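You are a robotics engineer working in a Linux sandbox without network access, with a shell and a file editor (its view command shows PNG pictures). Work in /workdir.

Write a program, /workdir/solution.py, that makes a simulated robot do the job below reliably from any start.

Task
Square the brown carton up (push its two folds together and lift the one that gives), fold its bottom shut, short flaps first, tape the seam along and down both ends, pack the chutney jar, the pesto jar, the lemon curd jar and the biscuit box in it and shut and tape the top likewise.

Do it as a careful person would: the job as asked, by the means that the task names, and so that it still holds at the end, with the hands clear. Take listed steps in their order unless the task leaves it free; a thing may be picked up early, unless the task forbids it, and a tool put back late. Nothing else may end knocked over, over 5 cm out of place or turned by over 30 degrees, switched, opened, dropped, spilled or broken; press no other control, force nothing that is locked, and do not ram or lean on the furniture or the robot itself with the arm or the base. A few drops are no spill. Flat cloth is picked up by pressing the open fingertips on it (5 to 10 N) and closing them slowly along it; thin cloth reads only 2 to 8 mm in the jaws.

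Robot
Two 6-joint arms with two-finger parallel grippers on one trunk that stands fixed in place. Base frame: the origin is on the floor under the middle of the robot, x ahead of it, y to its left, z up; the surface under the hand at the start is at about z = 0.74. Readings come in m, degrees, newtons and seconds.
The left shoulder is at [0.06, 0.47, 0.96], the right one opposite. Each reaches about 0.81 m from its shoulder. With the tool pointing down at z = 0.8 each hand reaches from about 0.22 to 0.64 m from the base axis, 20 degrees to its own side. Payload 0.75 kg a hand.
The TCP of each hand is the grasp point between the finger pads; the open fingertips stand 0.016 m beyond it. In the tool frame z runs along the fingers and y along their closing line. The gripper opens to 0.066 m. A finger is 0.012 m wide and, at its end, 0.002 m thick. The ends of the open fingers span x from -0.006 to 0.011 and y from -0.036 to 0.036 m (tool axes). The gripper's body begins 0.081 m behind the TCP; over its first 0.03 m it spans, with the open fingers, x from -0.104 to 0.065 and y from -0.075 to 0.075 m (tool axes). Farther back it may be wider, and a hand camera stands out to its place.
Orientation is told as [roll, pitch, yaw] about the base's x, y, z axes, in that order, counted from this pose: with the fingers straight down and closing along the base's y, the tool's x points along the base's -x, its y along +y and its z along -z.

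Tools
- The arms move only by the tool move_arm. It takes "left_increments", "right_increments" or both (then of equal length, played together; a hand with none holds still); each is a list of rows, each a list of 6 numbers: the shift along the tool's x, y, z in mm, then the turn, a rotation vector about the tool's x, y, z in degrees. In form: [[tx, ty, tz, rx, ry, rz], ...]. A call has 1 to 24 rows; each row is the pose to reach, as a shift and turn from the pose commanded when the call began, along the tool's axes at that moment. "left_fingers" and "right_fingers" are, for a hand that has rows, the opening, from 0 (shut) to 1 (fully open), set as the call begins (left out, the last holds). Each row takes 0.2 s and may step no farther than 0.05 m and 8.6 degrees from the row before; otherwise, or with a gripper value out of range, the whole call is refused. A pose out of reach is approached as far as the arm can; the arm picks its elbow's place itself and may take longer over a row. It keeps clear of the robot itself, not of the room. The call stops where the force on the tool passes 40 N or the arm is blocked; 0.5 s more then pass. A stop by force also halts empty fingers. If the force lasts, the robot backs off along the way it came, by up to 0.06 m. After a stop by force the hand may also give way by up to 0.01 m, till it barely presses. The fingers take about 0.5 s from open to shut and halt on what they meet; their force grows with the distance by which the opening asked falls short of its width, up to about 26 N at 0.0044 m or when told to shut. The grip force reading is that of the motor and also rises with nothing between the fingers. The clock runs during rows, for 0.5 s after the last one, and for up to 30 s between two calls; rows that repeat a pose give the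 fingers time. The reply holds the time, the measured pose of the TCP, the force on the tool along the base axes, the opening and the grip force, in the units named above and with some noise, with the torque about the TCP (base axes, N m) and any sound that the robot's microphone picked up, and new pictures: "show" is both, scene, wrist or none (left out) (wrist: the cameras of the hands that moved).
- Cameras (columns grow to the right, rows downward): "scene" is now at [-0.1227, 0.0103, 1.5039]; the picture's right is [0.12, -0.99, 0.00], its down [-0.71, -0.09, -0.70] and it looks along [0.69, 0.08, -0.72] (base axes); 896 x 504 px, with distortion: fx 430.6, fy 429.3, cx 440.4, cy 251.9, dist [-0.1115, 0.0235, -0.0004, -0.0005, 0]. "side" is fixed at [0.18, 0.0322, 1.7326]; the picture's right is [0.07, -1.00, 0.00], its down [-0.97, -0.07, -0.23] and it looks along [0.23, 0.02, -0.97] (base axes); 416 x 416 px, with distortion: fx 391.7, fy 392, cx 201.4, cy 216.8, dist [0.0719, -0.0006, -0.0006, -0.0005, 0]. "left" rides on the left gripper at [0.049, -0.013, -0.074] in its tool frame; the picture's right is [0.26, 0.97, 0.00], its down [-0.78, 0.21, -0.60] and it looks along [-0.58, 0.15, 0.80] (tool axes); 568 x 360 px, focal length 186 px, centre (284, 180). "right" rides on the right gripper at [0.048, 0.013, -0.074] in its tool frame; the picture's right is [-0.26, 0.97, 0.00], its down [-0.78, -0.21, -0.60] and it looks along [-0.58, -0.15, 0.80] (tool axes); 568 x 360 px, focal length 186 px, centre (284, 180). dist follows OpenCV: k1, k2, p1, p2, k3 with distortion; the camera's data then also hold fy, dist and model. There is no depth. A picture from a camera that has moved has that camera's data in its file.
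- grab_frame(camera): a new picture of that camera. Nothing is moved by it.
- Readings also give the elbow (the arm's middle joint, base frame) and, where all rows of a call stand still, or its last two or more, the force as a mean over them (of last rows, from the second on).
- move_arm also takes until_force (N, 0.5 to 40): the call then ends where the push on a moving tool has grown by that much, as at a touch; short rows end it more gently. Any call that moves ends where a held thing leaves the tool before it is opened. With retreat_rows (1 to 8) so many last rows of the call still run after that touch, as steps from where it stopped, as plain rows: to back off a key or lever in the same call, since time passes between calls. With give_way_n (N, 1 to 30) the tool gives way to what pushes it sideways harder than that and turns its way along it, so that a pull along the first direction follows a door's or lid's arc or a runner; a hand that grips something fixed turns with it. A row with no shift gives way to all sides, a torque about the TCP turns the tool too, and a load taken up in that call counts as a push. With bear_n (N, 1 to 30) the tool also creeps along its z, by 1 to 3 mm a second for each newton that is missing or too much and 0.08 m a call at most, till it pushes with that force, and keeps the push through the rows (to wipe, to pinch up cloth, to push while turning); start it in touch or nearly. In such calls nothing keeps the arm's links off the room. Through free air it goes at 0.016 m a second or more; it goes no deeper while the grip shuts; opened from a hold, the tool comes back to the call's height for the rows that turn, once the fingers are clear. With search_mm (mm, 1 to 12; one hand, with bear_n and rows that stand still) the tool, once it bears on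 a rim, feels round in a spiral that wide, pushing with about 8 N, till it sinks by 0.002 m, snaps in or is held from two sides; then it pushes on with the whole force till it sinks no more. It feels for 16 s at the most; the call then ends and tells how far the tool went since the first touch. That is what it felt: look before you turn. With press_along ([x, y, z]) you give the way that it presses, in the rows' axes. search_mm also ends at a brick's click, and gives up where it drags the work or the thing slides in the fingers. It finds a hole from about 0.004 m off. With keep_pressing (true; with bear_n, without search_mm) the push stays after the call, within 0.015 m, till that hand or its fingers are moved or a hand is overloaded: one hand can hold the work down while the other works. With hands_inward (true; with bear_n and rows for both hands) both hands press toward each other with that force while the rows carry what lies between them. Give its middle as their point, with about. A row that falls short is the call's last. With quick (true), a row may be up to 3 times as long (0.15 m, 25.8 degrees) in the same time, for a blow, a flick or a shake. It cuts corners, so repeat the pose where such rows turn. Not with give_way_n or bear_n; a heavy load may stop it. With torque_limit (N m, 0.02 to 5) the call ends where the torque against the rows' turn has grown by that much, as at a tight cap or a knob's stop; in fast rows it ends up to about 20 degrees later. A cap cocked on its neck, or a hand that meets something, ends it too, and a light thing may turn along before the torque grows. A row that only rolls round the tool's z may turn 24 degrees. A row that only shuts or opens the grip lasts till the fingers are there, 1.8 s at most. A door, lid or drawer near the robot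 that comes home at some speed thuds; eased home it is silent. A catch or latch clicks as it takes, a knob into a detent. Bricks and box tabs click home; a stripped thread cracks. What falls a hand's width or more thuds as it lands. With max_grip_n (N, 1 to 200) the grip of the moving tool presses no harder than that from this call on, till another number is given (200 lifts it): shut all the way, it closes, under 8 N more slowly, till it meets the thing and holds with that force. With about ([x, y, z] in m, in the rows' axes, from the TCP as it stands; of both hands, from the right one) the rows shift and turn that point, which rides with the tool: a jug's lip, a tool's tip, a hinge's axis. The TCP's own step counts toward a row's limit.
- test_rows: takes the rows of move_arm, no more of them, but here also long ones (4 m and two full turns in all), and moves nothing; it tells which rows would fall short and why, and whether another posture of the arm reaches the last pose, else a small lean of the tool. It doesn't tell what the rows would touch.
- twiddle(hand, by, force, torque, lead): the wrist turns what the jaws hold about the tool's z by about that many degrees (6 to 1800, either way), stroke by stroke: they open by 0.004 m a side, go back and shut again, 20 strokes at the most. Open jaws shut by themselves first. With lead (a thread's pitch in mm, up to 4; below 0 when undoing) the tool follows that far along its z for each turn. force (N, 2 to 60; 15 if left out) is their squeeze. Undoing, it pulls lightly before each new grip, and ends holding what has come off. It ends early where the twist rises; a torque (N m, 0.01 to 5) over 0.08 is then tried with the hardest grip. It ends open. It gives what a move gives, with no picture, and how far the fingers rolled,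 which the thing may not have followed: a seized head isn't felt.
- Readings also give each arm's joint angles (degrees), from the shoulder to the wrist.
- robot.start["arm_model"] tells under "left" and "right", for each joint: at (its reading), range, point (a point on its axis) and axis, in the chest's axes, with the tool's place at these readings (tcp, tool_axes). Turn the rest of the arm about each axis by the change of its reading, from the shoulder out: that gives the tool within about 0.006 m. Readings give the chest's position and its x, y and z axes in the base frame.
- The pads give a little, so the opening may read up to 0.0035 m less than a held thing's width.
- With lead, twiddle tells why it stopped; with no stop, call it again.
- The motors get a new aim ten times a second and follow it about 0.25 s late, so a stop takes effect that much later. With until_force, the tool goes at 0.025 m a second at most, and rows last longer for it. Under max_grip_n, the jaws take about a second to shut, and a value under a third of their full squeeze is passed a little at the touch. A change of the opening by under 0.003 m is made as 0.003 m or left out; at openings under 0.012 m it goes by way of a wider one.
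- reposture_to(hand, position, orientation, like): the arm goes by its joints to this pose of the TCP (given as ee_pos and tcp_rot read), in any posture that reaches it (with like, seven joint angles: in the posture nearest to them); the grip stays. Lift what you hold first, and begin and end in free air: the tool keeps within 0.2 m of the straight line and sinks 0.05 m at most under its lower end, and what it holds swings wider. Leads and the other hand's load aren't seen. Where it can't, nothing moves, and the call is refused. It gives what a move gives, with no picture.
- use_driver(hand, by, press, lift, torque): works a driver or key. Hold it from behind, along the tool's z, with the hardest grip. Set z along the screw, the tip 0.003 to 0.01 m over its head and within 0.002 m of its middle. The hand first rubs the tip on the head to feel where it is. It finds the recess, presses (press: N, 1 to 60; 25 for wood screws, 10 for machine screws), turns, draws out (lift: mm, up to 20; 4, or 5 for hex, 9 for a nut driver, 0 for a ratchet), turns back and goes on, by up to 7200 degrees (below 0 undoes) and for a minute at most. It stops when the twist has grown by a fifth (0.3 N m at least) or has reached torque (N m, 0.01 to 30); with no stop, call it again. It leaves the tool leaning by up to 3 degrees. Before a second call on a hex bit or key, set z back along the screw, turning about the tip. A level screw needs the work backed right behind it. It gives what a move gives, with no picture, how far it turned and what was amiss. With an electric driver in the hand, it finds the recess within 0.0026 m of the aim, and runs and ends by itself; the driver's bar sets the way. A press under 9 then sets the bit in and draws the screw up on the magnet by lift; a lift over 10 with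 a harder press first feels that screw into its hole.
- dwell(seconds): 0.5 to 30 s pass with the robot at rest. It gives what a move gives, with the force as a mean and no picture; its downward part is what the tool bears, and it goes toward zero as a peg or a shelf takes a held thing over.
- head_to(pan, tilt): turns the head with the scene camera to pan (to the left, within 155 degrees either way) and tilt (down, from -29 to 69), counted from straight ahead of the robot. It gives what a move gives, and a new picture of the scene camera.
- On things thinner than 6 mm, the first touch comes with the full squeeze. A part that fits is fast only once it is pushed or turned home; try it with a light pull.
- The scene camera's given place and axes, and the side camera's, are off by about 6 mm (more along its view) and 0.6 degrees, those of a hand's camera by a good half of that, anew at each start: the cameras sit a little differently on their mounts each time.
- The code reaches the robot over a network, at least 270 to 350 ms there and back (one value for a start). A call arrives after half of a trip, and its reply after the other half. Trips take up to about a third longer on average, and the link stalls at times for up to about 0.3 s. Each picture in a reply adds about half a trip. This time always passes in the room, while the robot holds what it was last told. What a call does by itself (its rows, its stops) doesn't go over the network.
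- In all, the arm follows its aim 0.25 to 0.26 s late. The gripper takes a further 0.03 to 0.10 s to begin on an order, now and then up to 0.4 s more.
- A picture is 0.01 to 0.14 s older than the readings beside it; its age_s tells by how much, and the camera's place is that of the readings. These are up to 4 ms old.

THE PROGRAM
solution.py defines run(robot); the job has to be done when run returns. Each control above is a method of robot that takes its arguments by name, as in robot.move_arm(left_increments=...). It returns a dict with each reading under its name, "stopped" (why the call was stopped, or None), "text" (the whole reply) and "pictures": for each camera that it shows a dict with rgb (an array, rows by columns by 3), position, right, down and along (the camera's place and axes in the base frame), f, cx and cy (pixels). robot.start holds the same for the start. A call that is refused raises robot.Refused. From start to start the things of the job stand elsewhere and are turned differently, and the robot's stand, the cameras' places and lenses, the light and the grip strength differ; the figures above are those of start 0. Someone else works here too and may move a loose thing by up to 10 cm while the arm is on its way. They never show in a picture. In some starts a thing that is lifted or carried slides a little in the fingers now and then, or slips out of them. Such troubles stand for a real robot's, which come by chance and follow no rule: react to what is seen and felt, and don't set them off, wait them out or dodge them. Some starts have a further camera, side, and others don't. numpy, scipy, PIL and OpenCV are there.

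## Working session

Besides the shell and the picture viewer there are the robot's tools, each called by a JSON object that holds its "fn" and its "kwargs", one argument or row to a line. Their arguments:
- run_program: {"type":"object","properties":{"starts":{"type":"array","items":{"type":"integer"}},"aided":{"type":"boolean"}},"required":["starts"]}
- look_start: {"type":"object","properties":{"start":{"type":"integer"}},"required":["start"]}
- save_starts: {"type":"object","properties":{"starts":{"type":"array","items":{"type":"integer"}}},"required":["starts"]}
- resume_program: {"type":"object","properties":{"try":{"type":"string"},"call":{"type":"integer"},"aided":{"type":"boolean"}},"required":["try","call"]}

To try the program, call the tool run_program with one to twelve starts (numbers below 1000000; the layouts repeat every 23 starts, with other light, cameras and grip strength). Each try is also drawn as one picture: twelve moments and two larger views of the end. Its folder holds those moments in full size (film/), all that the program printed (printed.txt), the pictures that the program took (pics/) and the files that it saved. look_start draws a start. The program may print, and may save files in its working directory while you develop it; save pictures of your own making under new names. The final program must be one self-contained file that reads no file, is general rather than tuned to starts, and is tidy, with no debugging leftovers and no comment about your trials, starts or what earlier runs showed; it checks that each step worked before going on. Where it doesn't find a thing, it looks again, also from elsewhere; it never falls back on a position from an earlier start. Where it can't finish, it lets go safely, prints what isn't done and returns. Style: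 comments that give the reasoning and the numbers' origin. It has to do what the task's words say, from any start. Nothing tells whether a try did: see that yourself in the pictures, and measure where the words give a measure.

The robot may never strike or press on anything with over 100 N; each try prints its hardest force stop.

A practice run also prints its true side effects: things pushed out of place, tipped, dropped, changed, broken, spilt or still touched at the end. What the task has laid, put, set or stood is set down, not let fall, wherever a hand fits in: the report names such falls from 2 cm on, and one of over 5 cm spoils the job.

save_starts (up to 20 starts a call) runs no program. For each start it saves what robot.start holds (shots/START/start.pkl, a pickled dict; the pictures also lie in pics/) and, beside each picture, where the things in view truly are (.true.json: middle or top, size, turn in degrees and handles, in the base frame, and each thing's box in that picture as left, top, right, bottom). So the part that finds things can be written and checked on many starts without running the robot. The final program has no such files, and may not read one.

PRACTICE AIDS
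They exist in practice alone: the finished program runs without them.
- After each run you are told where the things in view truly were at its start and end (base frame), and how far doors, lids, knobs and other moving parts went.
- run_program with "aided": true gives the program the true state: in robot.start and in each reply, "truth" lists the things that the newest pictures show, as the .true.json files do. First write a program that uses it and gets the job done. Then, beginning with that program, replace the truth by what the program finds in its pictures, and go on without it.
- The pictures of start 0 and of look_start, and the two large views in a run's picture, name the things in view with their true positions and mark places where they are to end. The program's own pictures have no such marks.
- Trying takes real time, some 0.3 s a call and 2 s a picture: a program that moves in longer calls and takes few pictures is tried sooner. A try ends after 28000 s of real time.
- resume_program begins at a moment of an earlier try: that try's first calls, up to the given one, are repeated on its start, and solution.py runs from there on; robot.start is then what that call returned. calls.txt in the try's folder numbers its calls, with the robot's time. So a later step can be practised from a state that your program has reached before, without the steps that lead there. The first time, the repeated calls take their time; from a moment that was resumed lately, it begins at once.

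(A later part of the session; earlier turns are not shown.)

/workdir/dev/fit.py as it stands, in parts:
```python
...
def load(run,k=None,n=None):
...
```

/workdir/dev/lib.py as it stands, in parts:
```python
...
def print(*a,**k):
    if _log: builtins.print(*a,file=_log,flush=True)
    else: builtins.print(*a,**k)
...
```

{"fn": "run_program", "kwargs": {
  "starts": [0,5,11,16,21,3],
  "aided": true
}}

```text
start 0: the program ran to its end; ended at 584 s after 378 calls; force stops 0; side effects: none; picture: runs/100_start0/film.png
truly, at the start (base frame, m): brown carton middle [0.358, 0.006, 0.742], turned -72.0 degrees; chutney jar middle [0.684, 0.192, 0.778], turned 73.0 degrees; brown carton inside top [0.316, -0.008, 0.818], turned -72.0 degrees; pesto jar middle [0.605, 0.204, 0.778], turned 82.0 degrees; lemon curd jar middle [0.526, 0.217, 0.778], turned 91.0 degrees; biscuit box middle [0.447, 0.229, 0.774], turned 81.0 degrees; brown carton back bottom flap middle [0.319, -0.164, 0.751], turned to 0.0 degrees (shut 90.0, open 0.0); brown carton back wall middle [0.404, -0.137, 0.751], turned to 178.0 degrees (shut 90.0, open 0.0); brown carton front bottom flap middle [0.274, -0.021, 0.742], turned to 0.0 degrees (shut 90.0, open 0.0); brown carton left bottom flap middle [0.27, 0.004, 0.748], turned to 0.0 degrees (shut 90.0, open 0.0); brown carton left wall middle [0.351, 0.03, 0.748], turned to 2.0 degrees (shut 90.0, open 0.0); brown carton back top flap middle [0.488, -0.11, 0.751], turned to 0.0 degrees (shut 90.0, open 0.0); brown carton front top flap middle [0.443, 0.033, 0.742], turned to 0.0 degrees (shut 90.0, open 0.0); brown carton left top flap middle [0.432, 0.055, 0.748], turned to 0.0 degrees (shut 90.0, open 0.0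); pantry tray middle [0.558, 0.212, 0.746], turned 81.0 degrees
truly, at the end (base frame, m): brown carton middle [0.461, 0.036, 0.866], turned 109.0 degrees; chutney jar middle [0.684, 0.192, 0.778], turned 73.0 degrees; brown carton inside top [0.389, 0.011, 0.911], turned 109.0 degrees; pesto jar middle [0.605, 0.204, 0.778], turned 82.0 degrees; lemon curd jar middle [0.526, 0.217, 0.778], turned 91.0 degrees; biscuit box middle [0.447, 0.229, 0.774], turned 81.0 degrees; brown carton left bottom flap middle [0.41, -0.046, 0.914], turned to 88.7 degrees (shut 90.0, open 0.0); brown carton back bottom flap middle [0.338, -0.001, 0.946], turned to 42.0 degrees (shut 90.0, open 0.0); brown carton front bottom flap middle [0.432, 0.026, 0.94], turned to 52.7 degrees (shut 90.0, open 0.0); brown carton left wall middle [0.421, -0.083, 0.866], turned to 87.6 degrees (shut 90.0, open 0.0); brown carton back wall middle [0.314, -0.009, 0.866], turned to 92.4 degrees (shut 90.0, open 0.0); brown carton left top flap middle [0.421, -0.083, 0.782], turned to -0.7 degrees (shut 90.0, open 0.0); brown carton back top flap middle [0.315, -0.009, 0.778], turned to 1.4 degrees (shut 90.0, open 0.0); brown carton front top flap middle [0.461, 0.036, 0.778], turned to -0.2 degrees (shut 90.0, open 0.0); pantry tray middle [0.558, 0.212, 0.746], turned 81.0 degrees
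truly, parts that move: brown carton back bottom flap turns from 90 (shut) to 0 (open) degrees: 0 at the start, -10.2 to 90.3 on the way, 42 at the end; brown carton back wall turns from 90 (shut) to 0 (open) degrees: 178 at the start, 45 to 178 on the way, 92.4 at the end; brown carton front bottom flap turns from 90 (shut) to 0 (open) degrees: 0 at the start, -34.6 to 90.3 on the way, 52.7 at the end; brown carton left bottom flap turns from 90 (shut) to 0 (open) degrees: 0 at the start, -0.5 to 94.1 on the way, 88.7 at the end; brown carton left wall turns from 90 (shut) to 0 (open) degrees: 2 at the start, 2 to 135 on the way, 87.6 at the end; brown carton back top flap turns from 90 (shut) to 0 (open) degrees: 0 at the start, -0.1 to 4.9 on the way, 1.4 at the end; brown carton front top flap turns from 90 (shut) to 0 (open) degrees: 0 at the start, -1.3 to 2.9 on the way, -0.2 at the end; brown carton left top flap turns from 90 (shut) to 0 (open) degrees: 0 at the start, -0.8 to 0 on the way, -0.7 at the end

start 5: the program ran to its end; ended at 230 s after 155 calls; force stops 0; side effects: none; picture: runs/100_start5/film.png
truly, at the start (base frame, m): brown carton middle [0.365, -0.046, 0.742], turned -101.0 degrees; chutney jar middle [0.648, 0.282, 0.778], turned 98.0 degrees; brown carton inside top [0.322, -0.037, 0.818], turned -101.0 degrees; pesto jar middle [0.571, 0.26, 0.778], turned 107.0 degrees; lemon curd jar middle [0.494, 0.237, 0.778], turned 116.0 degrees; biscuit box middle [0.418, 0.215, 0.774], turned 106.0 degrees; brown carton left bottom flap middle [0.287, -0.004, 0.748], turned to 0.0 degrees (shut 90.0, open 0.0); brown carton front bottom flap middle [0.278, -0.028, 0.742], turned to 0.0 degrees (shut 90.0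, open 0.0); brown carton left wall middle [0.37, -0.021, 0.748], turned to 2.0 degrees (shut 90.0, open 0.0); brown carton back bottom flap middle [0.249, -0.175, 0.751], turned to 0.0 degrees (shut 90.0, open 0.0); brown carton back wall middle [0.336, -0.193, 0.751], turned to 178.0 degrees (shut 90.0, open 0.0); brown carton left top flap middle [0.454, -0.038, 0.748], turned to 0.0 degrees (shut 90.0, open 0.0); brown carton front top flap middle [0.452, -0.063, 0.742], turned to 0.0 degrees (shut 90.0, open 0.0); pantry tray middle [0.525, 0.246, 0.746], turned 106.0 degrees; brown carton back top flap middle [0.423, -0.21, 0.751], turned to 0.0 degrees (shut 90.0, open 0.0)
truly, at the end (base frame, m): brown carton middle [0.456, -0.032, 0.742], turned -82.0 degrees; chutney jar middle [0.648, 0.282, 0.778], turned 98.0 degrees; brown carton inside top [0.412, -0.039, 0.818], turned -82.0 degrees; pesto jar middle [0.571, 0.26, 0.778], turned 107.0 degrees; lemon curd jar middle [0.494, 0.237, 0.778], turned 116.0 degrees; biscuit box middle [0.418, 0.215, 0.774], turned 106.0 degrees; brown carton back bottom flap middle [0.391, -0.194, 0.751], turned to 0.0 degrees (shut 90.0, open 0.0); red tape gun middle [0.393, -0.42, 0.769], turned -7.0 degrees; brown carton back wall middle [0.478, -0.181, 0.751], turned to 178.0 degrees (shut 90.0, open 0.0); pantry tray middle [0.525, 0.246, 0.746], turned 106.0 degrees; brown carton front bottom flap middle [0.368, -0.045, 0.742], turned to 0.0 degrees (shut 90.0, open 0.0); brown carton left bottom flap middle [0.369, -0.02, 0.748], turned to 0.4 degrees (shut 90.0, open 0.0); brown carton back top flap middle [0.566, -0.167, 0.751], turned to 0.0 degrees (shut 90.0, open 0.0)
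truly, parts that move: brown carton left bottom flap turns from 90 (shut) to 0 (open) degrees: 0 at the start, 0 to 0.4 on the way, 0.4 at the end; brown carton front bottom flap turns from 90 (shut) to 0 (open) degrees: 0 at the start, 0 to 0 on the way, 0 at the end; brown carton left wall turns from 90 (shut) to 0 (open) degrees: 2 at the start, 2 to 2 on the way, 2 at the end; brown carton back bottom flap turns from 90 (shut) to 0 (open) degrees: 0 at the start, 0 to 0 on the way, 0 at the end; brown carton back wall turns from 90 (shut) to 0 (open) degrees: 178 at the start, 178 to 178 on the way, 178 at the end; brown carton left top flap turns from 90 (shut) to 0 (open) degrees: 0 at the start, 0 to 0 on the way, 0 at the end; brown carton front top flap turns from 90 (shut) to 0 (open) degrees: 0 at the start, 0 to 0 on the way, 0 at the end; brown carton back top flap turns from 90 (shut) to 0 (open) degrees: 0 at the start, 0 to 0 on the way, 0 at the end

start 11: the program ran to its end; ended at 259 s after 159 calls; force stops 0; side effects: none; picture: runs/100_start11/film.png
truly, at the start (base frame, m): brown carton middle [0.383, -0.242, 0.742], turned -79.0 degrees; chutney jar middle [0.519, 0.029, 0.778], turned 49.0 degrees; brown carton inside top [0.339, -0.25, 0.818], turned -79.0 degrees; pesto jar middle [0.452, 0.073, 0.778], turned 58.0 degrees; lemon curd jar middle [0.385, 0.117, 0.778], turned 67.0 degrees; biscuit box middle [0.319, 0.161, 0.774], turned 57.0 degrees; brown carton left top flap middle [0.462, -0.202, 0.748], turned to 0.0 degrees (shut 90.0, open 0.0); brown carton left wall middle [0.378, -0.217, 0.748], turned to 2.0 degrees (shut 90.0, open 0.0); brown carton front top flap middle [0.47, -0.226, 0.742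], turned to 0.0 degrees (shut 90.0, open 0.0); pantry tray middle [0.412, 0.1, 0.746], turned 57.0 degrees; brown carton back top flap middle [0.498, -0.373, 0.751], turned to 0.0 degrees (shut 90.0, open 0.0); brown carton back wall middle [0.41, -0.389, 0.751], turned to 178.0 degrees (shut 90.0, open 0.0); brown carton left bottom flap middle [0.295, -0.233, 0.748], turned to 0.0 degrees (shut 90.0, open 0.0); brown carton front bottom flap middle [0.296, -0.258, 0.742], turned to 0.0 degrees (shut 90.0, open 0.0); brown carton back bottom flap middle [0.323, -0.406, 0.751], turned to 0.0 degrees (shut 90.0, open 0.0); leaflet middle [0.758, -0.175, 0.873], turned -90.0 degrees
truly, at the end (base frame, m): brown carton middle [0.46, -0.119, 0.742], turned -87.0 degrees; chutney jar middle [0.537, 0.059, 0.778], turned 55.0 degrees; brown carton inside top [0.416, -0.122, 0.819], turned -87.0 degrees; pesto jar middle [0.466, 0.095, 0.778], turned 64.0 degrees; lemon curd jar middle [0.395, 0.132, 0.778], turned 73.0 degrees; biscuit box middle [0.323, 0.168, 0.774], turned 63.0 degrees; brown carton back bottom flap middle [0.38, -0.274, 0.751], turned to 0.0 degrees (shut 90.0, open 0.0); brown carton back wall middle [0.469, -0.269, 0.751], turned to 178.0 degrees (shut 90.0, open 0.0); brown carton front bottom flap middle [0.371, -0.124, 0.742], turned to -0.0 degrees (shut 90.0, open 0.0); brown carton left bottom flap middle [0.374, -0.099, 0.748], turned to 0.4 degrees (shut 90.0, open 0.0); pantry tray middle [0.423, 0.117, 0.746], turned 63.0 degrees; yellow napkin middle [0.421, 0.449, 0.742], its own corners [[0.6, 0.273, 0.74], [0.601, 0.626, 0.74], [0.24, 0.623, 0.74], [0.24, 0.274, 0.74]], 100% lying open; brown carton left wall middle [0.459, -0.094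, 0.748], turned to 2.0 degrees (shut 90.0, open 0.0); brown carton back top flap middle [0.557, -0.264, 0.751], turned to 0.0 degrees (shut 90.0, open 0.0)
truly, parts that move: brown carton left top flap turns from 90 (shut) to 0 (open) degrees: 0 at the start, -0.9 to 0 on the way, -0.9 at the end; brown carton left wall turns from 90 (shut) to 0 (open) degrees: 2 at the start, 2 to 2 on the way, 2 at the end; brown carton front top flap turns from 90 (shut) to 0 (open) degrees: 0 at the start, 0 to 1.1 on the way, 0.1 at the end; brown carton back top flap turns from 90 (shut) to 0 (open) degrees: 0 at the start, 0 to 0 on the way, 0 at the end; brown carton back wall turns from 90 (shut) to 0 (open) degrees: 178 at the start, 178 to 178 on the way, 178 at the end; brown carton left bottom flap turns from 90 (shut) to 0 (open) degrees: 0 at the start, 0 to 0.5 on the way, 0.4 at the end; brown carton front bottom flap turns from 90 (shut) to 0 (open) degrees: 0 at the start, -0.1 to 0 on the way, -0 at the end; brown carton back bottom flap turns from 90 (shut) to 0 (open) degrees: 0 at the start, 0 to 0 on the way, 0 at the end

start 16: the program ran to its end; ended at 250 s after 155 calls; force stops 0; side effects: none; picture: runs/100_start16/film.png
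truly, at the start (base frame, m): chutney jar middle [0.663, 0.129, 0.778], turned 78.0 degrees; brown carton inside top [0.489, -0.097, 0.818], turned -125.0 degrees; pesto jar middle [0.583, 0.135, 0.778], turned 87.0 degrees; lemon curd jar middle [0.503, 0.141, 0.778], turned 96.0 degrees; biscuit box middle [0.423, 0.148, 0.774], turned 86.0 degrees; brown carton back bottom flap middle [0.367, -0.194, 0.751], turned to 0.0 degrees (shut 90.0, open 0.0); brown carton back wall middle [0.44, -0.245, 0.751], turned to 178.0 degrees (shut 90.0, open 0.0); brown carton front bottom flap middle [0.453, -0.071, 0.742], turned to 0.0 degrees (shut 90.0, open 0.0); brown carton left bottom flap middle [0.471, -0.053, 0.748], turned to 0.0 degrees (shut 90.0, open 0.0); brown carton back top flap middle [0.513, -0.296, 0.751], turned to 0.0 degrees (shut 90.0, open 0.0); brown carton left wall middle [0.54, -0.102, 0.748], turned to 2.0 degrees (shut 90.0, open 0.0); brown carton front top flap middle [0.599, -0.173, 0.742], turned to 0.0 degrees (shut 90.0, open 0.0); brown carton left top flap middle [0.61, -0.15, 0.748], turned to 0.0 degrees (shut 90.0, open 0.0); pantry tray middle [0.535, 0.139, 0.746], turned 86.0 degrees; red tape gun middle [0.487, -0.469, 0.769], turned 12.0 degrees
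truly, at the end (base frame, m): chutney jar middle [0.668, 0.152, 0.778], turned 70.0 degrees; brown carton inside top [0.417, -0.027, 0.818], turned -79.0 degrees; pesto jar middle [0.59, 0.168, 0.778], turned 79.0 degrees; lemon curd jar middle [0.512, 0.184, 0.778], turned 88.0 degrees; biscuit box middle [0.433, 0.2, 0.774], turned 78.0 degrees; brown carton back bottom flap middle [0.402, -0.183, 0.751], turned to 0.4 degrees (shut 90.0, open 0.0); brown carton back wall middle [0.489, -0.166, 0.751], turned to 178.0 degrees (shut 90.0, open 0.0); brown carton front bottom flap middle [0.374, -0.035, 0.742], turned to 0.0 degrees (shut 90.0, open 0.0); red tape gun middle [0.487, -0.469, 0.769], turned 12.0 degrees; brown carton left bottom flap middle [0.373, -0.01, 0.748], turned to 0.4 degrees (shut 90.0, open 0.0); pantry tray middle [0.543, 0.178, 0.746], turned 78.0 degrees; brown carton back top flap middle [0.576, -0.149, 0.751], turned to 0.0 degrees (shut 90.0, open 0.0)
truly, parts that move: brown carton back bottom flap turns from 90 (shut) to 0 (open) degrees: 0 at the start, 0 to 0.4 on the way, 0.4 at the end; brown carton back wall turns from 90 (shut) to 0 (open) degrees: 178 at the start, 178 to 178 on the way, 178 at the end; brown carton front bottom flap turns from 90 (shut) to 0 (open) degrees: 0 at the start, -0.1 to 0 on the way, 0 at the end; brown carton left bottom flap turns from 90 (shut) to 0 (open) degrees: 0 at the start, 0 to 0.5 on the way, 0.4 at the end; brown carton back top flap turns from 90 (shut) to 0 (open) degrees: 0 at the start, 0 to 0 on the way, 0 at the end; brown carton left wall turns from 90 (shut) to 0 (open) degrees: 2 at the start, 2 to 2 on the way, 2 at the end; brown carton front top flap turns from 90 (shut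) to 0 (open) degrees: 0 at the start, 0 to 0.4 on the way, 0.1 at the end; brown carton left top flap turns from 90 (shut) to 0 (open) degrees: 0 at the start, 0 to 0 on the way, 0 at the end

start 21: the program ran to its end; ended at 237 s after 133 calls; force stops 0; side effects: none; picture: runs/100_start21/film.png
truly, at the start (base frame, m): brown carton middle [0.404, -0.083, 0.742], turned -57.0 degrees; chutney jar middle [0.587, 0.192, 0.778], turned 78.0 degrees; brown carton inside top [0.366, -0.107, 0.818], turned -57.0 degrees; pesto jar middle [0.507, 0.197, 0.778], turned 87.0 degrees; lemon curd jar middle [0.427, 0.203, 0.778], turned 96.0 degrees; biscuit box middle [0.347, 0.208, 0.774], turned 86.0 degrees; brown carton left wall middle [0.39, -0.062, 0.748], turned to 2.0 degrees (shut 90.0, open 0.0); brown carton left bottom flap middle [0.319, -0.108, 0.748], turned to 0.0 degrees (shut 90.0, open 0.0); brown carton front bottom flap middle [0.329, -0.131, 0.742], turned to 0.0 degrees (shut 90.0, open 0.0); brown carton left top flap middle [0.462, -0.017, 0.748], turned to 0.0 degrees (shut 90.0, open 0.0); brown carton front top flap middle [0.479, -0.036, 0.742], turned to 0.0 degrees (shut 90.0, open 0.0); brown carton back wall middle [0.485, -0.21, 0.751], turned to 178.0 degrees (shut 90.0, open 0.0); brown carton back bottom flap middle [0.41, -0.258, 0.751], turned to 0.0 degrees (shut 90.0, open 0.0); pantry tray middle [0.459, 0.201, 0.746], turned 86.0 degrees; brown carton back top flap middle [0.559, -0.162, 0.751], turned to 0.0 degrees (shut 90.0, open 0.0)
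truly, at the end (base frame, m): brown carton middle [0.431, -0.068, 0.742], turned -93.0 degrees; chutney jar middle [0.587, 0.192, 0.778], turned 78.0 degrees; brown carton inside top [0.386, -0.066, 0.818], turned -93.0 degrees; pesto jar middle [0.507, 0.197, 0.778], turned 87.0 degrees; lemon curd jar middle [0.427, 0.203, 0.778], turned 96.0 degrees; biscuit box middle [0.347, 0.208, 0.774], turned 86.0 degrees; brown carton back bottom flap middle [0.335, -0.196, 0.816], turned to 0.0 degrees (shut 90.0, open 0.0); brown carton right bottom flap middle [0.337, -0.231, 0.777], turned to 0.0 degrees (shut 90.0, open 0.0); brown carton back wall middle [0.424, -0.201, 0.816], turned to 152.2 degrees (shut 90.0, open 0.0); brown carton front bottom flap middle [0.342, -0.064, 0.742], turned to 0.0 degrees (shut 90.0, open 0.0); brown carton left bottom flap middle [0.348, -0.03, 0.78], turned to 0.4 degrees (shut 90.0, open 0.0); brown carton back top flap middle [0.513, -0.205, 0.816], turned to 0.0 degrees (shut 90.0, open 0.0); brown carton left wall middle [0.433, -0.034, 0.78], turned to 27.8 degrees (shut 90.0, open 0.0); brown carton front top flap middle [0.52, -0.073, 0.742], turned to 0.4 degrees (shut 90.0, open 0.0); brown carton left top flap middle [0.517, -0.038, 0.78], turned to 0.0 degrees (shut 90.0, open 0.0); red tape gun middle [0.519, -0.428, 0.769], turned 25.0 degrees
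truly, parts that move: brown carton left wall turns from 90 (shut) to 0 (open) degrees: 2 at the start, 2 to 80 on the way, 27.8 at the end; brown carton left bottom flap turns from 90 (shut) to 0 (open) degrees: 0 at the start, 0 to 0.4 on the way, 0.4 at the end; brown carton front bottom flap turns from 90 (shut) to 0 (open) degrees: 0 at the start, -0.1 to 0 on the way, 0 at the end; brown carton left top flap turns from 90 (shut) to 0 (open) degrees: 0 at the start, 0 to 0 on the way, 0 at the end; brown carton front top flap turns from 90 (shut) to 0 (open) degrees: 0 at the start, 0 to 0.4 on the way, 0.4 at the end; brown carton back wall turns from 90 (shut) to 0 (open) degrees: 178 at the start, 100 to 178 on the way, 152.2 at the end; brown carton back bottom flap turns from 90 (shut) to 0 (open) degrees: 0 at the start, 0 to 0 on the way, 0 at the end; brown carton back top flap turns from 90 (shut) to 0 (open) degrees: 0 at the start, 0 to 0 on the way, 0 at the end

start 3: the program ran to its end; ended at 375 s after 217 calls; force stops 0; side effects: none; picture: runs/100_start3/film.png
truly, at the start (base frame, m): brown carton middle [0.434, -0.184, 0.742], turned -57.0 degrees; chutney jar middle [0.54, 0.041, 0.778], turned 55.0 degrees; brown carton inside top [0.397, -0.208, 0.818], turned -57.0 degrees; pesto jar middle [0.469, 0.077, 0.778], turned 64.0 degrees; lemon curd jar middle [0.397, 0.114, 0.778], turned 73.0 degrees; biscuit box middle [0.326, 0.15, 0.774], turned 63.0 degrees; brown carton left bottom flap middle [0.349, -0.21, 0.748], turned to 0.0 degrees (shut 90.0, open 0.0); brown carton left wall middle [0.421, -0.163, 0.748], turned to 2.0 degrees (shut 90.0, open 0.0); brown carton front bottom flap middle [0.36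, -0.233, 0.742], turned to 0.0 degrees (shut 90.0, open 0.0); brown carton left top flap middle [0.492, -0.117, 0.748], turned to 0.0 degrees (shut 90.0, open 0.0); pantry tray middle [0.426, 0.099, 0.746], turned 63.0 degrees; brown carton front top flap middle [0.509, -0.135, 0.742], turned to 0.0 degrees (shut 90.0, open 0.0); brown carton back bottom flap middle [0.442, -0.358, 0.751], turned to 0.0 degrees (shut 90.0, open 0.0); brown carton back wall middle [0.516, -0.31, 0.751], turned to 178.0 degrees (shut 90.0, open 0.0); brown carton back top flap middle [0.591, -0.261, 0.751], turned to 0.0 degrees (shut 90.0, open 0.0)
truly, at the end (base frame, m): chutney jar middle [0.54, 0.041, 0.778], turned 55.0 degrees; brown carton inside top [0.256, -0.224, 0.819], turned -44.0 degrees; pesto jar middle [0.469, 0.077, 0.778], turned 64.0 degrees; lemon curd jar middle [0.397, 0.114, 0.778], turned 73.0 degrees; biscuit box middle [0.326, 0.15, 0.774], turned 63.0 degrees; brown carton back bottom flap middle [0.333, -0.36, 0.751], turned to 0.0 degrees (shut 90.0, open 0.0); brown carton left bottom flap middle [0.21, -0.236, 0.748], turned to 0.0 degrees (shut 90.0, open 0.0); brown carton back wall middle [0.395, -0.297, 0.751], turned to 178.0 degrees (shut 90.0, open 0.0); brown carton front bottom flap middle [0.226, -0.256, 0.742], turned to 0.0 degrees (shut 90.0, open 0.0); brown carton left wall middle [0.269, -0.175, 0.748], turned to 2.0 degrees (shut 90.0, open 0.0); brown carton back top flap middle [0.457, -0.233, 0.751], turned to 0.0 degrees (shut 90.0, open 0.0); brown carton left top flap middle [0.328, -0.114, 0.748], turned to 0.4 degrees (shut 90.0, open 0.0); brown carton front top flap middle [0.349, -0.128, 0.742], turned to -0.0 degrees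 (shut 90.0, open 0.0); pantry tray middle [0.426, 0.099, 0.746], turned 63.0 degrees; yellow napkin middle [0.471, 0.449, 0.742], its own corners [[0.65, 0.273, 0.74], [0.65, 0.627, 0.74], [0.29, 0.623, 0.74], [0.29, 0.274, 0.74]], 100% lying open
truly, parts that move: brown carton left bottom flap turns from 90 (shut) to 0 (open) degrees: 0 at the start, 0 to 0 on the way, 0 at the end; brown carton left wall turns from 90 (shut) to 0 (open) degrees: 2 at the start, 2 to 2 on the way, 2 at the end; brown carton front bottom flap turns from 90 (shut) to 0 (open) degrees: 0 at the start, 0 to 0 on the way, 0 at the end; brown carton left top flap turns from 90 (shut) to 0 (open) degrees: 0 at the start, 0 to 0.5 on the way, 0.4 at the end; brown carton front top flap turns from 90 (shut) to 0 (open) degrees: 0 at the start, 0 to 0 on the way, -0 at the end; brown carton back bottom flap turns from 90 (shut) to 0 (open) degrees: 0 at the start, 0 to 0 on the way, 0 at the end; brown carton back wall turns from 90 (shut) to 0 (open) degrees: 178 at the start, 178 to 178 on the way, 178 at the end; brown carton back top flap turns from 90 (shut) to 0 (open) degrees: 0 at the start, 0 to 0 on the way, 0 at the end
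```

```bash
cd /workdir && W=170 N=32 ./L 100 | grep -v "^== get"
```

```text
---- 100_start0
#110 open_tube:1179 sh(98) T (434 -108 781) yaw -78 tilt 90 c30 u(-0 0 0 0) | d(3 2 -1) r(0 -0 1) c1 u(0 0 1 -0)
== square_up call 110 t 200
#112 lift_tube:1212 sh(98) T (434 -108 781) yaw -78 tilt 90 c30 u(-0 0 0 0) | d(3 2 -1) r(0 -0 1) c1 u(-0 1 2 -0)
#121 lift_tube:1227 sh(99) T (306 -122 882) yaw -113 tilt 3 c33 u(-0 0 -2 0) | d(6 1 -1) r(-0 1 0) c1 u(-0 2 2 0)
#152 set_down:1266 sh(90) T (357 -75 881) yaw 159 tilt 5 c83 u(-0 -0 -4 -5) | d(4 1 1) r(-0 -0 1) c-0 u(0 -0 4 1)
#157 set_down:1271 sh(97) T (351 -69 866) yaw 159 tilt 0 c83 u(-0 -0 -1 -5) | d(5 2 -1) r(-0 0 1) c-0 u(-0 2 -1 1)
== loosen_short_flaps call 157 t 270
#159 take_flaps:1341 sh(94) T (351 -69 866) yaw 159 tilt 0 c83 u(-0 -0 -1 -5) | d(5 2 -1) r(-0 0 1) c-0 u(-0 1 -1 1)
#169 take_flaps:1341 sh(95) T (351 -68 866) yaw 159 tilt 0 c82 u(-0 15 -1 -5) | d(5 2 -1) r(-0 0 1) c-0 u(0 1 -1 1)
#178 loosen_short_flaps:1369 sh(98) T (356 -70 866) yaw 159 tilt 0 c82 u(15 15 -2 -5) | d(5 1 -2) r(-0 0 1) c-0 u(3 1 11 1)
== fold_short_flaps call 178 t 305
#179 fold_short_flaps:1389 sh(98) T (356 -70 866) yaw 159 tilt 0 c82 u(15 15 -2 -5) | d(5 1 -2) r(-0 0 1) c-0 u(3 1 11 0)
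#198 fold_short_flaps:1412 sh(96) T (359 -76 866) yaw 157 tilt 0 c87 u(109 93 -1 -9) | d(6 1 -2) r(-0 -0 1) c0 u(-19 -3 0 0)
== fold_left_flap call 210 t 340
#211 fold_left_flap:1424 sh(97) T (351 -76 866) yaw 156 tilt 0 c88 u(90 94 -1 -9) | d(6 1 -2) r(-0 -0 1) c0 u(0 -4 0 -0)
#234 fold_left_flap:1439 sh(97) T (352 -79 866) yaw 155 tilt 0 c88 u(89 94 -1 47) | d(6 1 -3) r(0 -0 1) c0 u(1 -5 1 2)
== fold_right_flap call 246 t 374
#249 fold_right_flap:1451 sh(100) T (351 -82 866) yaw 155 tilt 0 c87 u(90 90 -1 90) | d(6 1 -3) r(0 -0 1) c0 u(0 -5 1 1)
== hold_seam call 273 t 402
#274 hold_seam:1473 sh(99) T (352 -80 866) yaw 155 tilt 0 c87 u(90 90 90 90) | d(5 1 -3) r(-0 0 1) c-0 u(0 -7 -0 1)
#293 hold_seam:1489 sh(100) T (353 -79 866) yaw 155 tilt 0 c87 u(90 90 90 90) | d(4 -2 -3) r(-0 0 1) c0 u(0 -9 -0 1)
== take_gun call 293 t 424
== lay_tape call 303 t 449
#304 lay_tape:1578 sh(100) T (353 -79 866) yaw 155 tilt 0 c87 u(90 90 90 90) l(1 -1 4 -0) | d(4 -3 -3) r(0 0 1) c-0 u(0 -9 -0 1)
  [315] heard: rip
  [323] heard: rip
  [325] heard: snap
== return_gun call 368 t 554
== turn_over call 375 t 579
#376 turn_over:1649 sh(89) x2 T (388 14 866) yaw 109 tilt 0 c88 u(88 89 42 53) | d(4 1 -4) r(-0 0 1) c-0 u(2 -7 48 38)
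FAILED 376 Failed('the left arm cannot reach [0.526 0.064 0.978]') turn_over:1650 travel:327 posture:161
#377 dev:1963 failed T (388 14 866) yaw 109 tilt 0 c88 u(88 89 42 53)
---- 100_start11
#9 drag_flat:1099 sh(100) T (397 -316 746) yaw -80 tilt 90 c2 u(0 0 0 0) | d(-11 6 4) r(0 -0 0) c0 u(0 0 0 0)
#13 drag_flat:1105 sh(100) T (397 -316 746) yaw -80 tilt 90 c2 u(0 0 0 0) | d(-12 7 5) r(1 -0 0) c0 u(0 0 0 0)
#27 drag_flat:1099 sh(100) T (398 -233 746) yaw -72 tilt 90 c2 u(0 0 0 0) | d(-12 6 4) r(0 -0 -0) c0 u(0 0 0 0)
#31 drag_flat:1105 sh(98) T (398 -233 746) yaw -72 tilt 90 c2 u(0 0 0 0) | d(-12 5 4) r(0 -0 -0) c0 u(0 0 0 0)
#46 drag_flat:1099 sh(100) T (437 -203 746) yaw -71 tilt 90 c2 u(0 0 0 -0) | d(-12 5 4) r(0 -0 -0) c0 u(0 -0 0 0)
#50 drag_flat:1105 sh(99) T (437 -203 746) yaw -71 tilt 90 c2 u(0 0 0 -0) | d(-12 5 5) r(1 -0 -0) c0 u(0 -0 0 0)
#64 drag_flat:1099 sh(99) T (440 -202 746) yaw -75 tilt 90 c2 u(0 0 0 -0) | d(-12 6 4) r(0 -0 0) c0 u(0 -0 0 0)
#68 drag_flat:1105 sh(99) T (440 -202 746) yaw -75 tilt 90 c2 u(0 0 0 -0) | d(-12 6 5) r(1 -0 0) c0 u(0 -0 0 0)
#82 drag_flat:1099 sh(99) T (453 -201 747) yaw -80 tilt 90 c2 u(0 0 0 -0) | d(-11 5 1) r(-1 -0 -1) c0 u(0 -0 0 0)
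#86 drag_flat:1105 sh(97) T (453 -201 747) yaw -80 tilt 90 c2 u(0 0 0 -0) | d(-10 4 1) r(-0 -1 -1) c0 u(0 -0 0 0)
#101 drag_flat:1099 sh(99) T (452 -197 746) yaw -82 tilt 90 c2 u(0 0 0 -0) | d(-12 5 4) r(0 -0 -0) c0 u(0 -0 0 0)
#105 drag_flat:1105 sh(99) T (452 -197 746) yaw -82 tilt 90 c2 u(0 0 0 -0) | d(-11 5 4) r(1 -0 -0) c0 u(0 -0 0 0)
#120 drag_flat:1099 sh(100) x2 T (462 -197 746) yaw -85 tilt 90 c2 u(0 0 0 0) | d(-12 6 3) r(0 -0 -0) c0 u(0 -0 0 0)
#124 drag_flat:1105 sh(97) T (462 -197 746) yaw -85 tilt 90 c2 u(0 0 0 0) | d(-11 5 3) r(0 -0 -0) c0 u(0 -0 0 0)
#139 drag_flat:1099 sh(100) x2 T (463 -196 746) yaw -85 tilt 90 c2 u(0 0 0 0) | d(-11 5 3) r(0 -0 0) c0 u(0 -0 0 0)
#143 drag_flat:1105 sh(99) T (463 -196 746) yaw -85 tilt 90 c2 u(0 0 0 0) | d(-10 4 3) r(0 -0 0) c0 u(0 -0 0 0)
FAILED 157 Failed('the flat carton does not follow the hands') get_ready:1289 drag_flat:1117
#158 dev:1963 failed T (464 -194 746) yaw -87 tilt 90 c2 u(0 0 0 -0)
---- 100_start16
#9 drag_flat:1099 sh(99) E (480 -187 744) yaw -126 tilt 90 c2 u(0 0 0 0)
#13 drag_flat:1105 sh(98) E (480 -187 744) yaw -126 tilt 90 c2 u(0 0 0 0)
#27 drag_flat:1099 sh(82) E (377 -156 744) yaw -122 tilt 90 c2 u(0 0 0 0)
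#31 drag_flat:1105 sh(75) x3 E (377 -156 743) yaw -122 tilt 90 c2 u(0 0 0 0)
#45 drag_flat:1099 sh(97) x2 E (466 -79 744) yaw -79 tilt 90 c2 u(0 0 0 0)
#49 drag_flat:1105 sh(96) E (467 -80 743) yaw -79 tilt 90 c2 u(0 0 0 0)
#64 drag_flat:1099 sh(79) E (470 -103 745) yaw -78 tilt 90 c2 u(0 0 0 0)
#68 drag_flat:1105 sh(97) E (472 -104 743) yaw -78 tilt 90 c2 u(0 0 0 0)
#82 drag_flat:1099 sh(99) x2 E (469 -95 744) yaw -78 tilt 90 c2 u(0 0 0 0)
#86 drag_flat:1105 sh(96) E (470 -96 743) yaw -78 tilt 90 c2 u(0 0 0 0)
#100 drag_flat:1099 sh(99) x2 E (469 -94 744) yaw -79 tilt 90 c2 u(0 0 0 0)
#104 drag_flat:1105 sh(96) E (471 -95 743) yaw -79 tilt 90 c2 u(0 0 0 0)
#118 drag_flat:1099 sh(99) x2 E (467 -95 744) yaw -80 tilt 90 c2 u(0 0 0 0)
#122 drag_flat:1105 sh(95) E (468 -96 743) yaw -80 tilt 90 c2 u(0 0 0 0)
#136 drag_flat:1099 sh(98) x2 E (473 -89 744) yaw -81 tilt 90 c2 u(0 0 0 0)
#140 drag_flat:1105 sh(97) E (474 -90 743) yaw -81 tilt 90 c2 u(0 0 0 0)
FAILED 153 Failed('the flat carton does not follow the hands') get_ready:1289 drag_flat:1117
---- 100_start21
#9 drag_flat:1099 sh(99) T (445 -146 746) yaw -57 tilt 90 c2 u(0 0 0 0) | d(-15 -4 -2) r(0 0 -1) c0 u(0 0 0 0)
#13 drag_flat:1105 sh(99) T (445 -146 746) yaw -57 tilt 90 c2 u(0 0 0 0) | d(-15 -4 -2) r(0 0 -1) c0 u(0 0 0 0)
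#26 drag_flat:1099 sh(97) T (392 -153 746) yaw -79 tilt 90 c2 u(0 0 0 0) | d(-14 -3 -3) r(0 -0 -1) c0 u(0 0 0 0)
#30 drag_flat:1105 sh(92) T (392 -153 746) yaw -79 tilt 90 c2 u(0 0 0 0) | d(-13 -4 -4) r(0 -0 -1) c0 u(0 0 0 0)
#43 drag_flat:1099 sh(96) T (417 -143 746) yaw -90 tilt 90 c2 u(0 0 0 -0) | d(-14 -3 -3) r(0 -0 -1) c0 u(0 -0 0 0)
#44 calibrate:935 sh(97) T (417 -143 746) yaw -90 tilt 90 c2 u(0 0 0 -0) | d(-14 -3 -4) r(0 -0 -1) c0 u(0 -0 0 0)
== open_tube call 86 t 166
#87 open_tube:1169 sh(100) T (417 -143 746) yaw -90 tilt 90 c2 u(0 0 0 -0) | d(-2 -3 -1) r(0 -0 0) c-0 u(-1 -0 1 1)
#88 drag_flat:1099 sh(100) T (417 -143 746) yaw -90 tilt 90 c2 u(0 0 0 -0) | d(-2 -3 -1) r(0 -0 0) c0 u(0 -0 0 0)
#92 pop_open:1138 sh(100) T (417 -143 746) yaw -90 tilt 90 c2 u(0 0 0 -0) | d(-2 -3 -1) r(0 -0 0) c-0 u(-1 -0 1 1)
#126 open_tube:1179 sh(93) T (428 -134 779) yaw -93 tilt 90 c28 u(0 0 0 0) | d(-1 -4 -0) r(-0 -0 -0) c1 u(1 0 1 -0)
== square_up call 126 t 225
#128 lift_tube:1212 sh(99) T (428 -134 779) yaw -93 tilt 90 c28 u(0 0 0 0) | d(-1 -4 -0) r(-0 -0 -0) c1 u(1 1 2 -1)
  [131] right hand out of reach, approached as far as the arm can: row 3 (row 3: the arm would meet the robot's body; short by 0.012 m and 4.0 degrees)
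FAILED 131 Stopped('out of reach') square_up:1298 lift_tube:1215 place:319 move:281 send:304
#132 dev:1963 failed T (428 -134 779) yaw -93 tilt 90 c28 u(0 0 0 0)
---- 100_start3
#9 drag_flat:1099 sh(100) T (475 -247 746) yaw -57 tilt 90 c2 u(0 0 0 0) | d(3 5 7) r(1 -0 0) c0 u(0 0 0 0)
#13 drag_flat:1105 sh(99) T (475 -247 746) yaw -57 tilt 90 c2 u(0 0 0 0) | d(3 5 8) r(1 -0 0) c0 u(0 0 0 0)
#27 drag_flat:1099 sh(100) T (434 -213 746) yaw -63 tilt 90 c2 u(0 0 0 0) | d(3 4 6) r(0 -0 0) c0 u(0 0 0 0)
#28 calibrate:935 sh(100) T (434 -213 746) yaw -63 tilt 90 c2 u(0 0 0 0) | d(2 4 7) r(1 -0 0) c0 u(0 0 0 0)
== open_tube call 70 t 137
#71 open_tube:1169 sh(99) T (434 -213 746) yaw -63 tilt 90 c2 u(0 0 0 0) | d(3 1 -0) r(0 0 0) c0 u(-1 0 1 1)
#72 drag_flat:1099 sh(99) T (434 -213 746) yaw -63 tilt 90 c2 u(0 0 0 0) | d(4 0 -1) r(0 -0 -0) c0 u(0 0 0 0)
#76 drag_flat:1105 sh(99) T (434 -213 746) yaw -63 tilt 90 c2 u(0 0 0 0) | d(4 0 -1) r(0 0 -0) c0 u(0 0 0 0)
#90 drag_flat:1099 sh(98) T (396 -213 746) yaw -61 tilt 90 c2 u(0 0 0 0) | d(4 1 -0) r(0 -0 -0) c0 u(0 0 0 0)
#94 drag_flat:1105 sh(97) T (396 -213 746) yaw -61 tilt 90 c2 u(0 0 0 0) | d(4 1 -1) r(0 -0 -0) c0 u(0 0 0 0)
#108 drag_flat:1099 sh(96) T (370 -223 746) yaw -60 tilt 90 c2 u(0 0 0 0) | d(4 1 -0) r(0 -0 -0) c0 u(0 0 0 0)
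#112 drag_flat:1105 sh(93) T (370 -223 746) yaw -60 tilt 90 c2 u(0 0 0 0) | d(4 1 -0) r(0 -0 -0) c0 u(0 0 0 0)
#126 drag_flat:1099 sh(96) T (365 -226 746) yaw -56 tilt 90 c2 u(0 0 0 0) | d(4 1 -0) r(0 -0 -0) c0 u(0 0 0 0)
#130 drag_flat:1105 sh(90) T (365 -226 746) yaw -56 tilt 90 c2 u(0 0 0 0) | d(4 1 -1) r(0 -0 -0) c0 u(0 0 0 0)
#144 drag_flat:1099 sh(97) x2 T (358 -230 746) yaw -52 tilt 90 c2 u(0 0 0 0) | d(5 0 -1) r(0 0 -0) c0 u(0 0 0 0)
#148 drag_flat:1105 sh(95) T (358 -230 746) yaw -52 tilt 90 c2 u(0 0 0 0) | d(5 0 -1) r(0 0 -0) c0 u(0 0 0 0)
#162 drag_flat:1099 sh(97) x2 T (351 -236 746) yaw -50 tilt 90 c2 u(0 0 0 0) | d(5 1 -0) r(0 0 -0) c0 u(0 0 0 0)
#166 drag_flat:1105 sh(93) T (351 -236 746) yaw -50 tilt 90 c2 u(0 0 0 0) | d(5 1 -1) r(0 0 0) c0 u(0 0 0 0)
#180 drag_flat:1099 sh(98) x2 T (345 -240 746) yaw -48 tilt 90 c2 u(0 0 0 0) | d(4 1 0) r(0 0 0) c0 u(0 0 0 0)
#184 drag_flat:1105 sh(93) T (345 -240 746) yaw -48 tilt 90 c2 u(0 0 0 0) | d(5 1 -0) r(0 0 0) c0 u(0 0 0 0)
#198 drag_flat:1099 sh(96) x2 T (343 -244 746) yaw -45 tilt 90 c2 u(0 0 0 0) | d(5 2 0) r(0 0 -0) c0 u(0 0 0 0)
#202 drag_flat:1105 sh(92) T (343 -244 746) yaw -45 tilt 90 c2 u(0 0 0 0) | d(5 1 -0) r(0 0 0) c0 u(0 0 0 0)
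FAILED 215 Failed('the flat carton does not follow the hands') open_tube:1171 drag_flat:1117
#216 dev:1963 failed T (341 -244 746) yaw -44 tilt 90 c2 u(0 0 0 0)
---- 100_start5
#9 drag_flat:1099 sh(96) T (350 -119 746) yaw -102 tilt 90 c2 u(0 0 0 0) | d(7 0 8) r(-0 -0 0) c0 u(0 0 0 0)
#13 drag_flat:1105 sh(93) T (350 -119 746) yaw -102 tilt 90 c2 u(0 0 0 0) | d(7 -0 8) r(-0 -1 0) c0 u(0 0 0 0)
#27 drag_flat:1099 sh(100) T (445 -121 746) yaw -80 tilt 90 c2 u(0 0 0 0) | d(6 -0 7) r(0 -0 0) c0 u(0 0 0 0)
#31 drag_flat:1105 sh(97) T (445 -121 746) yaw -80 tilt 90 c2 u(0 0 0 0) | d(6 -1 7) r(0 -1 0) c0 u(0 0 0 0)
#45 drag_flat:1099 sh(99) T (460 -110 746) yaw -78 tilt 90 c2 u(0 0 0 0) | d(5 -0 7) r(0 -0 0) c0 u(0 0 0 0)
#49 drag_flat:1105 sh(98) T (460 -110 746) yaw -78 tilt 90 c2 u(0 0 0 0) | d(6 -1 8) r(0 -1 0) c0 u(0 0 0 0)
#63 drag_flat:1099 sh(100) x2 T (465 -107 746) yaw -80 tilt 90 c2 u(0 0 0 0) | d(6 -0 7) r(0 -0 -0) c0 u(0 0 0 0)
#67 drag_flat:1105 sh(97) T (465 -107 746) yaw -80 tilt 90 c2 u(0 0 0 0) | d(6 -1 7) r(0 -1 -0) c0 u(0 0 0 0)
#81 drag_flat:1099 sh(100) x2 T (465 -107 746) yaw -80 tilt 90 c2 u(0 0 0 0) | d(5 -1 7) r(0 -0 -0) c0 u(0 -0 0 0)
#85 drag_flat:1105 sh(96) T (465 -107 746) yaw -80 tilt 90 c2 u(0 0 0 0) | d(5 -1 7) r(0 -1 -0) c0 u(0 -0 0 0)
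#99 drag_flat:1099 sh(99) x2 T (463 -107 746) yaw -80 tilt 90 c2 u(0 0 0 0) | d(6 -0 7) r(0 -0 0) c0 u(0 -0 0 0)
#103 drag_flat:1105 sh(96) T (463 -107 746) yaw -80 tilt 90 c2 u(0 0 0 0) | d(6 -1 7) r(0 -1 0) c0 u(0 -0 0 0)
#117 drag_flat:1099 sh(100) x2 T (466 -105 746) yaw -80 tilt 90 c2 u(0 0 0 0) | d(5 -1 7) r(0 -0 0) c0 u(0 -0 0 0)
#121 drag_flat:1105 sh(98) T (466 -105 746) yaw -80 tilt 90 c2 u(0 0 0 0) | d(6 -2 7) r(0 -1 -0) c0 u(0 -0 0 0)
#136 drag_flat:1099 sh(100) x2 T (467 -105 746) yaw -81 tilt 90 c2 u(0 0 0 0) | d(5 -1 7) r(0 -0 0) c0 u(0 -0 0 0)
#140 drag_flat:1105 sh(96) T (467 -105 746) yaw -81 tilt 90 c2 u(0 0 0 0) | d(6 -2 7) r(0 -1 -0) c0 u(0 -0 0 0)
FAILED 153 Failed('the flat carton does not follow the hands') get_ready:1289 drag_flat:1117
#154 dev:1963 failed T (467 -106 746) yaw -81 tilt 90 c2 u(0 0 0 0)
08:59
```

```bash
cd /workdir; awk '$1>=32 && $1<=44' runs/100_start5/trace.txt | cut -c1-200; echo; awk '$1>=68 && $1<=80' runs/100_start5/trace.txt | cut -c1-200; echo; awk '$1>=131 && $1<=142' runs/100_start3/trace.txt | cut -c1-200; python3 -c "
import pickle,numpy as np
L=pickle.load(open('v/layouts.pkl','rb'))
for i in (3,5,11,16,21): print(i,L[i][4][0][:2],np.degrees(np.arctan2(L[i][4][1][1],L[i][4][1][0])))"
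```

```text
32 drag_flat:1106 l(352 -8 769) lag(-3 1 -3) F(1 -2 3) g66.0 q5 47 r(472 -234 767) lag(-1 -0 -1) F(0 0 3) g66.0 q5 47
33 drag_flat:1107 l(352 -8 765) lag(-3 1 -2) F(1 -2 3) g66.0 q5 47 r(471 -234 764) lag(-0 -1 -1) F(-0 -0 3) g66.0 q5 47
34 drag_flat:1107 l(352 -7 761) lag(-3 0 -1) F(1 -2 2) g66.0 q5 46 r(470 -234 761) lag(0 -1 -1) F(0 0 3) g66.0 q5 47
35 drag_flat:1107 l(351 -7 758) lag(-2 0 -1) F(0 -2 3) g66.0 q5 46 r(470 -234 756) lag(1 -0 1) F(-1 -0 2) g66.0 q5 46
36 drag_flat:1107 l(351 -7 754) lag(-2 -0 -0) F(-0 -1 3) g66.0 q5 46 r(470 -234 755) lag(1 -0 -1) F(0 1 2) g66.0 q5 46
37 drag_flat:1107 l(352 -7 752) lag(-2 -0 -1) F(1 -1 6) g65.9 q5 45 r(470 -234 753) lag(1 -1 -2) F(1 1 6) g66.0 q5 45
38 drag_flat:1107 l(352 -7 752) lag(-2 0 -4) F(-5 6 9) g65.8 q5 46 r(470 -234 753) lag(0 -1 -5) F(-8 -3 13) g65.9 q5 45
39 drag_flat:1109 l(363 -13 753) lag(2 5 -5) F(5 -11 -2) g65.8 q5 47 r(494 -224 752) lag(-5 3 -4) F(-6 -5 6) g66.0 q5 49
40 drag_flat:1111 l(367 -8 755) lag(-0 5 -7) F(6 -11 -0) g65.9 q5 46 r(489 -223 752) lag(-5 5 -4) F(8 2 1) g66.0 q5 48
41 drag_flat:1111 l(367 -8 754) lag(-2 4 -6) F(4 -7 -1) g66.0 q5 46 r(488 -219 752) lag(-4 3 -4) F(-4 -4 2) g66.0 q5 48
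42 drag_flat:1112 l(368 -10 764) lag(-1 3 -0) F(0 -1 -5) g66.0 q5 49 r(489 -219 765) lag(-1 1 -3) F(0 0 -5) g66.0 q5 51
43 drag_flat:1114 l(367 -7 864) lag(-1 -0 -0) F(0 -2 -4) g66.0 q5 62 r(490 -218 863) lag(-2 -1 -0) F(0 -0 -4) g66.0 q5 64
44 drag_flat:1115 l(299 270 1064) lag(-0 0 2) F(6 -4 2) g66.0 q5 93 r(299 -269 1066) lag(-1 -1 -1) F(4 4 1) g66.0 q5 93

68 drag_flat:1106 l(368 9 766) lag(-0 -2 0) F(-1 3 2) g66.0 q5 48 r(490 -220 765) lag(0 0 1) F(0 -0 3) g66.0 q5 51
69 drag_flat:1107 l(369 8 763) lag(-1 -1 -0) F(1 0 4) g66.0 q5 47 r(490 -220 761) lag(0 0 2) F(0 0 2) g66.0 q5 50
70 drag_flat:1107 l(369 8 760) lag(-1 -1 -0) F(0 -1 3) g66.0 q5 47 r(490 -221 759) lag(0 1 1) F(0 0 3) g66.0 q5 50
71 drag_flat:1107 l(369 8 757) lag(-1 -1 -0) F(0 -0 3) g66.0 q5 46 r(490 -221 755) lag(1 1 2) F(-1 -0 3) g66.0 q5 50
72 drag_flat:1107 l(369 8 754) lag(-1 -1 -0) F(-0 -1 3) g66.0 q5 46 r(491 -221 752) lag(-0 1 2) F(1 1 4) g66.0 q5 49
73 drag_flat:1107 l(369 8 754) lag(-1 -1 -3) F(-0 0 6) g66.0 q5 46 r(491 -221 752) lag(-0 1 -1) F(-3 -3 8) g66.0 q5 49
74 drag_flat:1107 r(491 -221 752) lag(-1 1 -4) F(-2 -2 11) g66.0 q5 49
75 drag_flat:1109 l(366 -13 756) lag(-1 4 -5) F(6 -11 -2) g65.8 q5 48 r(492 -222 750) lag(-3 1 -2) F(3 0 -0) g66.0 q5 48
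76 drag_flat:1111 l(366 -8 757) lag(-1 4 -6) F(6 -10 -1) g65.9 q5 47 r(491 -222 750) lag(-5 2 -2) F(6 1 -2) g66.0 q5 48
77 drag_flat:1111 l(366 -7 756) lag(-2 3 -5) F(7 -10 -1) g66.0 q5 47 r(490 -221 751) lag(-5 3 -3) F(8 3 -1) g66.0 q5 48
78 drag_flat:1112 l(367 -7 767) lag(-1 0 -0) F(0 -0 -4) g66.0 q5 49 r(491 -218 761) lag(-1 -3 -0) F(0 1 -5) g66.0 q5 50
79 drag_flat:1114 l(369 -5 869) lag(-2 -2 -2) F(0 -0 -4) g66.0 q5 62 r(490 -220 861) lag(-0 -1 -0) F(2 1 -5) g66.0 q5 64
80 drag_flat:1115 l(298 269 1063) lag(1 0 2) F(5 -5 2) g66.0 q5 93 r(298 -269 1064) lag(1 -1 1) F(5 4 3) g66.0 q5 93

131 drag_flat:1106 l(342 -86 765) lag(0 -1 1) F(2 -2 3) g66.0 q5 62 r(433 -321 765) lag(0 -0 1) F(2 0 3) g66.0 q5 38
132 drag_flat:1107 l(341 -85 760) lag(1 -2 3) F(-1 3 3) g66.0 q5 62 r(432 -321 762) lag(1 -0 1) F(0 0 3) g66.0 q5 38
133 drag_flat:1107 l(341 -85 756) lag(1 -2 4) F(-2 5 2) g66.0 q5 61 r(432 -321 759) lag(1 0 1) F(3 1 3) g66.0 q5 37
134 drag_flat:1107 l(341 -84 752) lag(1 -3 5) F(-5 9 3) g66.0 q5 61 r(432 -321 756) lag(1 0 1) F(2 1 3) g66.0 q5 37
135 drag_flat:1107 l(341 -85 751) lag(1 -2 3) F(-4 6 3) g66.0 q5 61 r(432 -320 753) lag(1 -0 1) F(2 1 2) g66.0 q5 36
136 drag_flat:1107 l(341 -85 751) lag(0 -2 0) F(-6 9 6) g66.0 q5 61 r(432 -320 752) lag(1 -1 -1) F(-1 -0 10) g66.0 q5 36
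137 drag_flat:1107 l(342 -86 751) lag(-0 -1 -3) F(-8 15 9) g66.0 q5 61 r(433 -320 752) lag(0 -1 -4) F(-2 -2 17) g66.0 q5 36
138 drag_flat:1109 l(312 -103 753) lag(-7 0 -5) F(7 -16 -2) g66.0 q5 60 r(433 -320 752) lag(-3 -3 -4) F(7 2 -0) g66.0 q5 35
139 drag_flat:1111 l(305 -103 753) lag(-6 -0 -5) F(7 -14 -3) g66.0 q5 59 r(429 -322 752) lag(-3 -5 -4) F(8 4 0) g66.0 q5 34
140 drag_flat:1111 l(304 -104 753) lag(-5 -0 -5) F(-2 5 1) g66.0 q5 59 r(429 -322 752) lag(-3 -6 -4) F(7 5 0) g66.0 q5 34
141 drag_flat:1112 l(306 -105 765) lag(-2 1 -2) F(3 -9 -4) g66.0 q5 62 r(428 -320 760) lag(0 -3 1) F(-1 -1 -6) g66.0 q5 37
142 drag_flat:1114 l(307 -104 865) lag(-3 1 -2) F(-1 -1 -4) g66.0 q5 76 r(428 -321 862) lag(0 -2 0) F(0 -0 -4) g66.0 q5 53
3 [ 0.38 -0.14] -65.0
5 [ 0.38  -0.065] -55.0
11 [ 0.365 -0.14 ] -59.99999999999999
16 [ 0.38 -0.05] -55.0
21 [ 0.425 -0.065] -95.0
```

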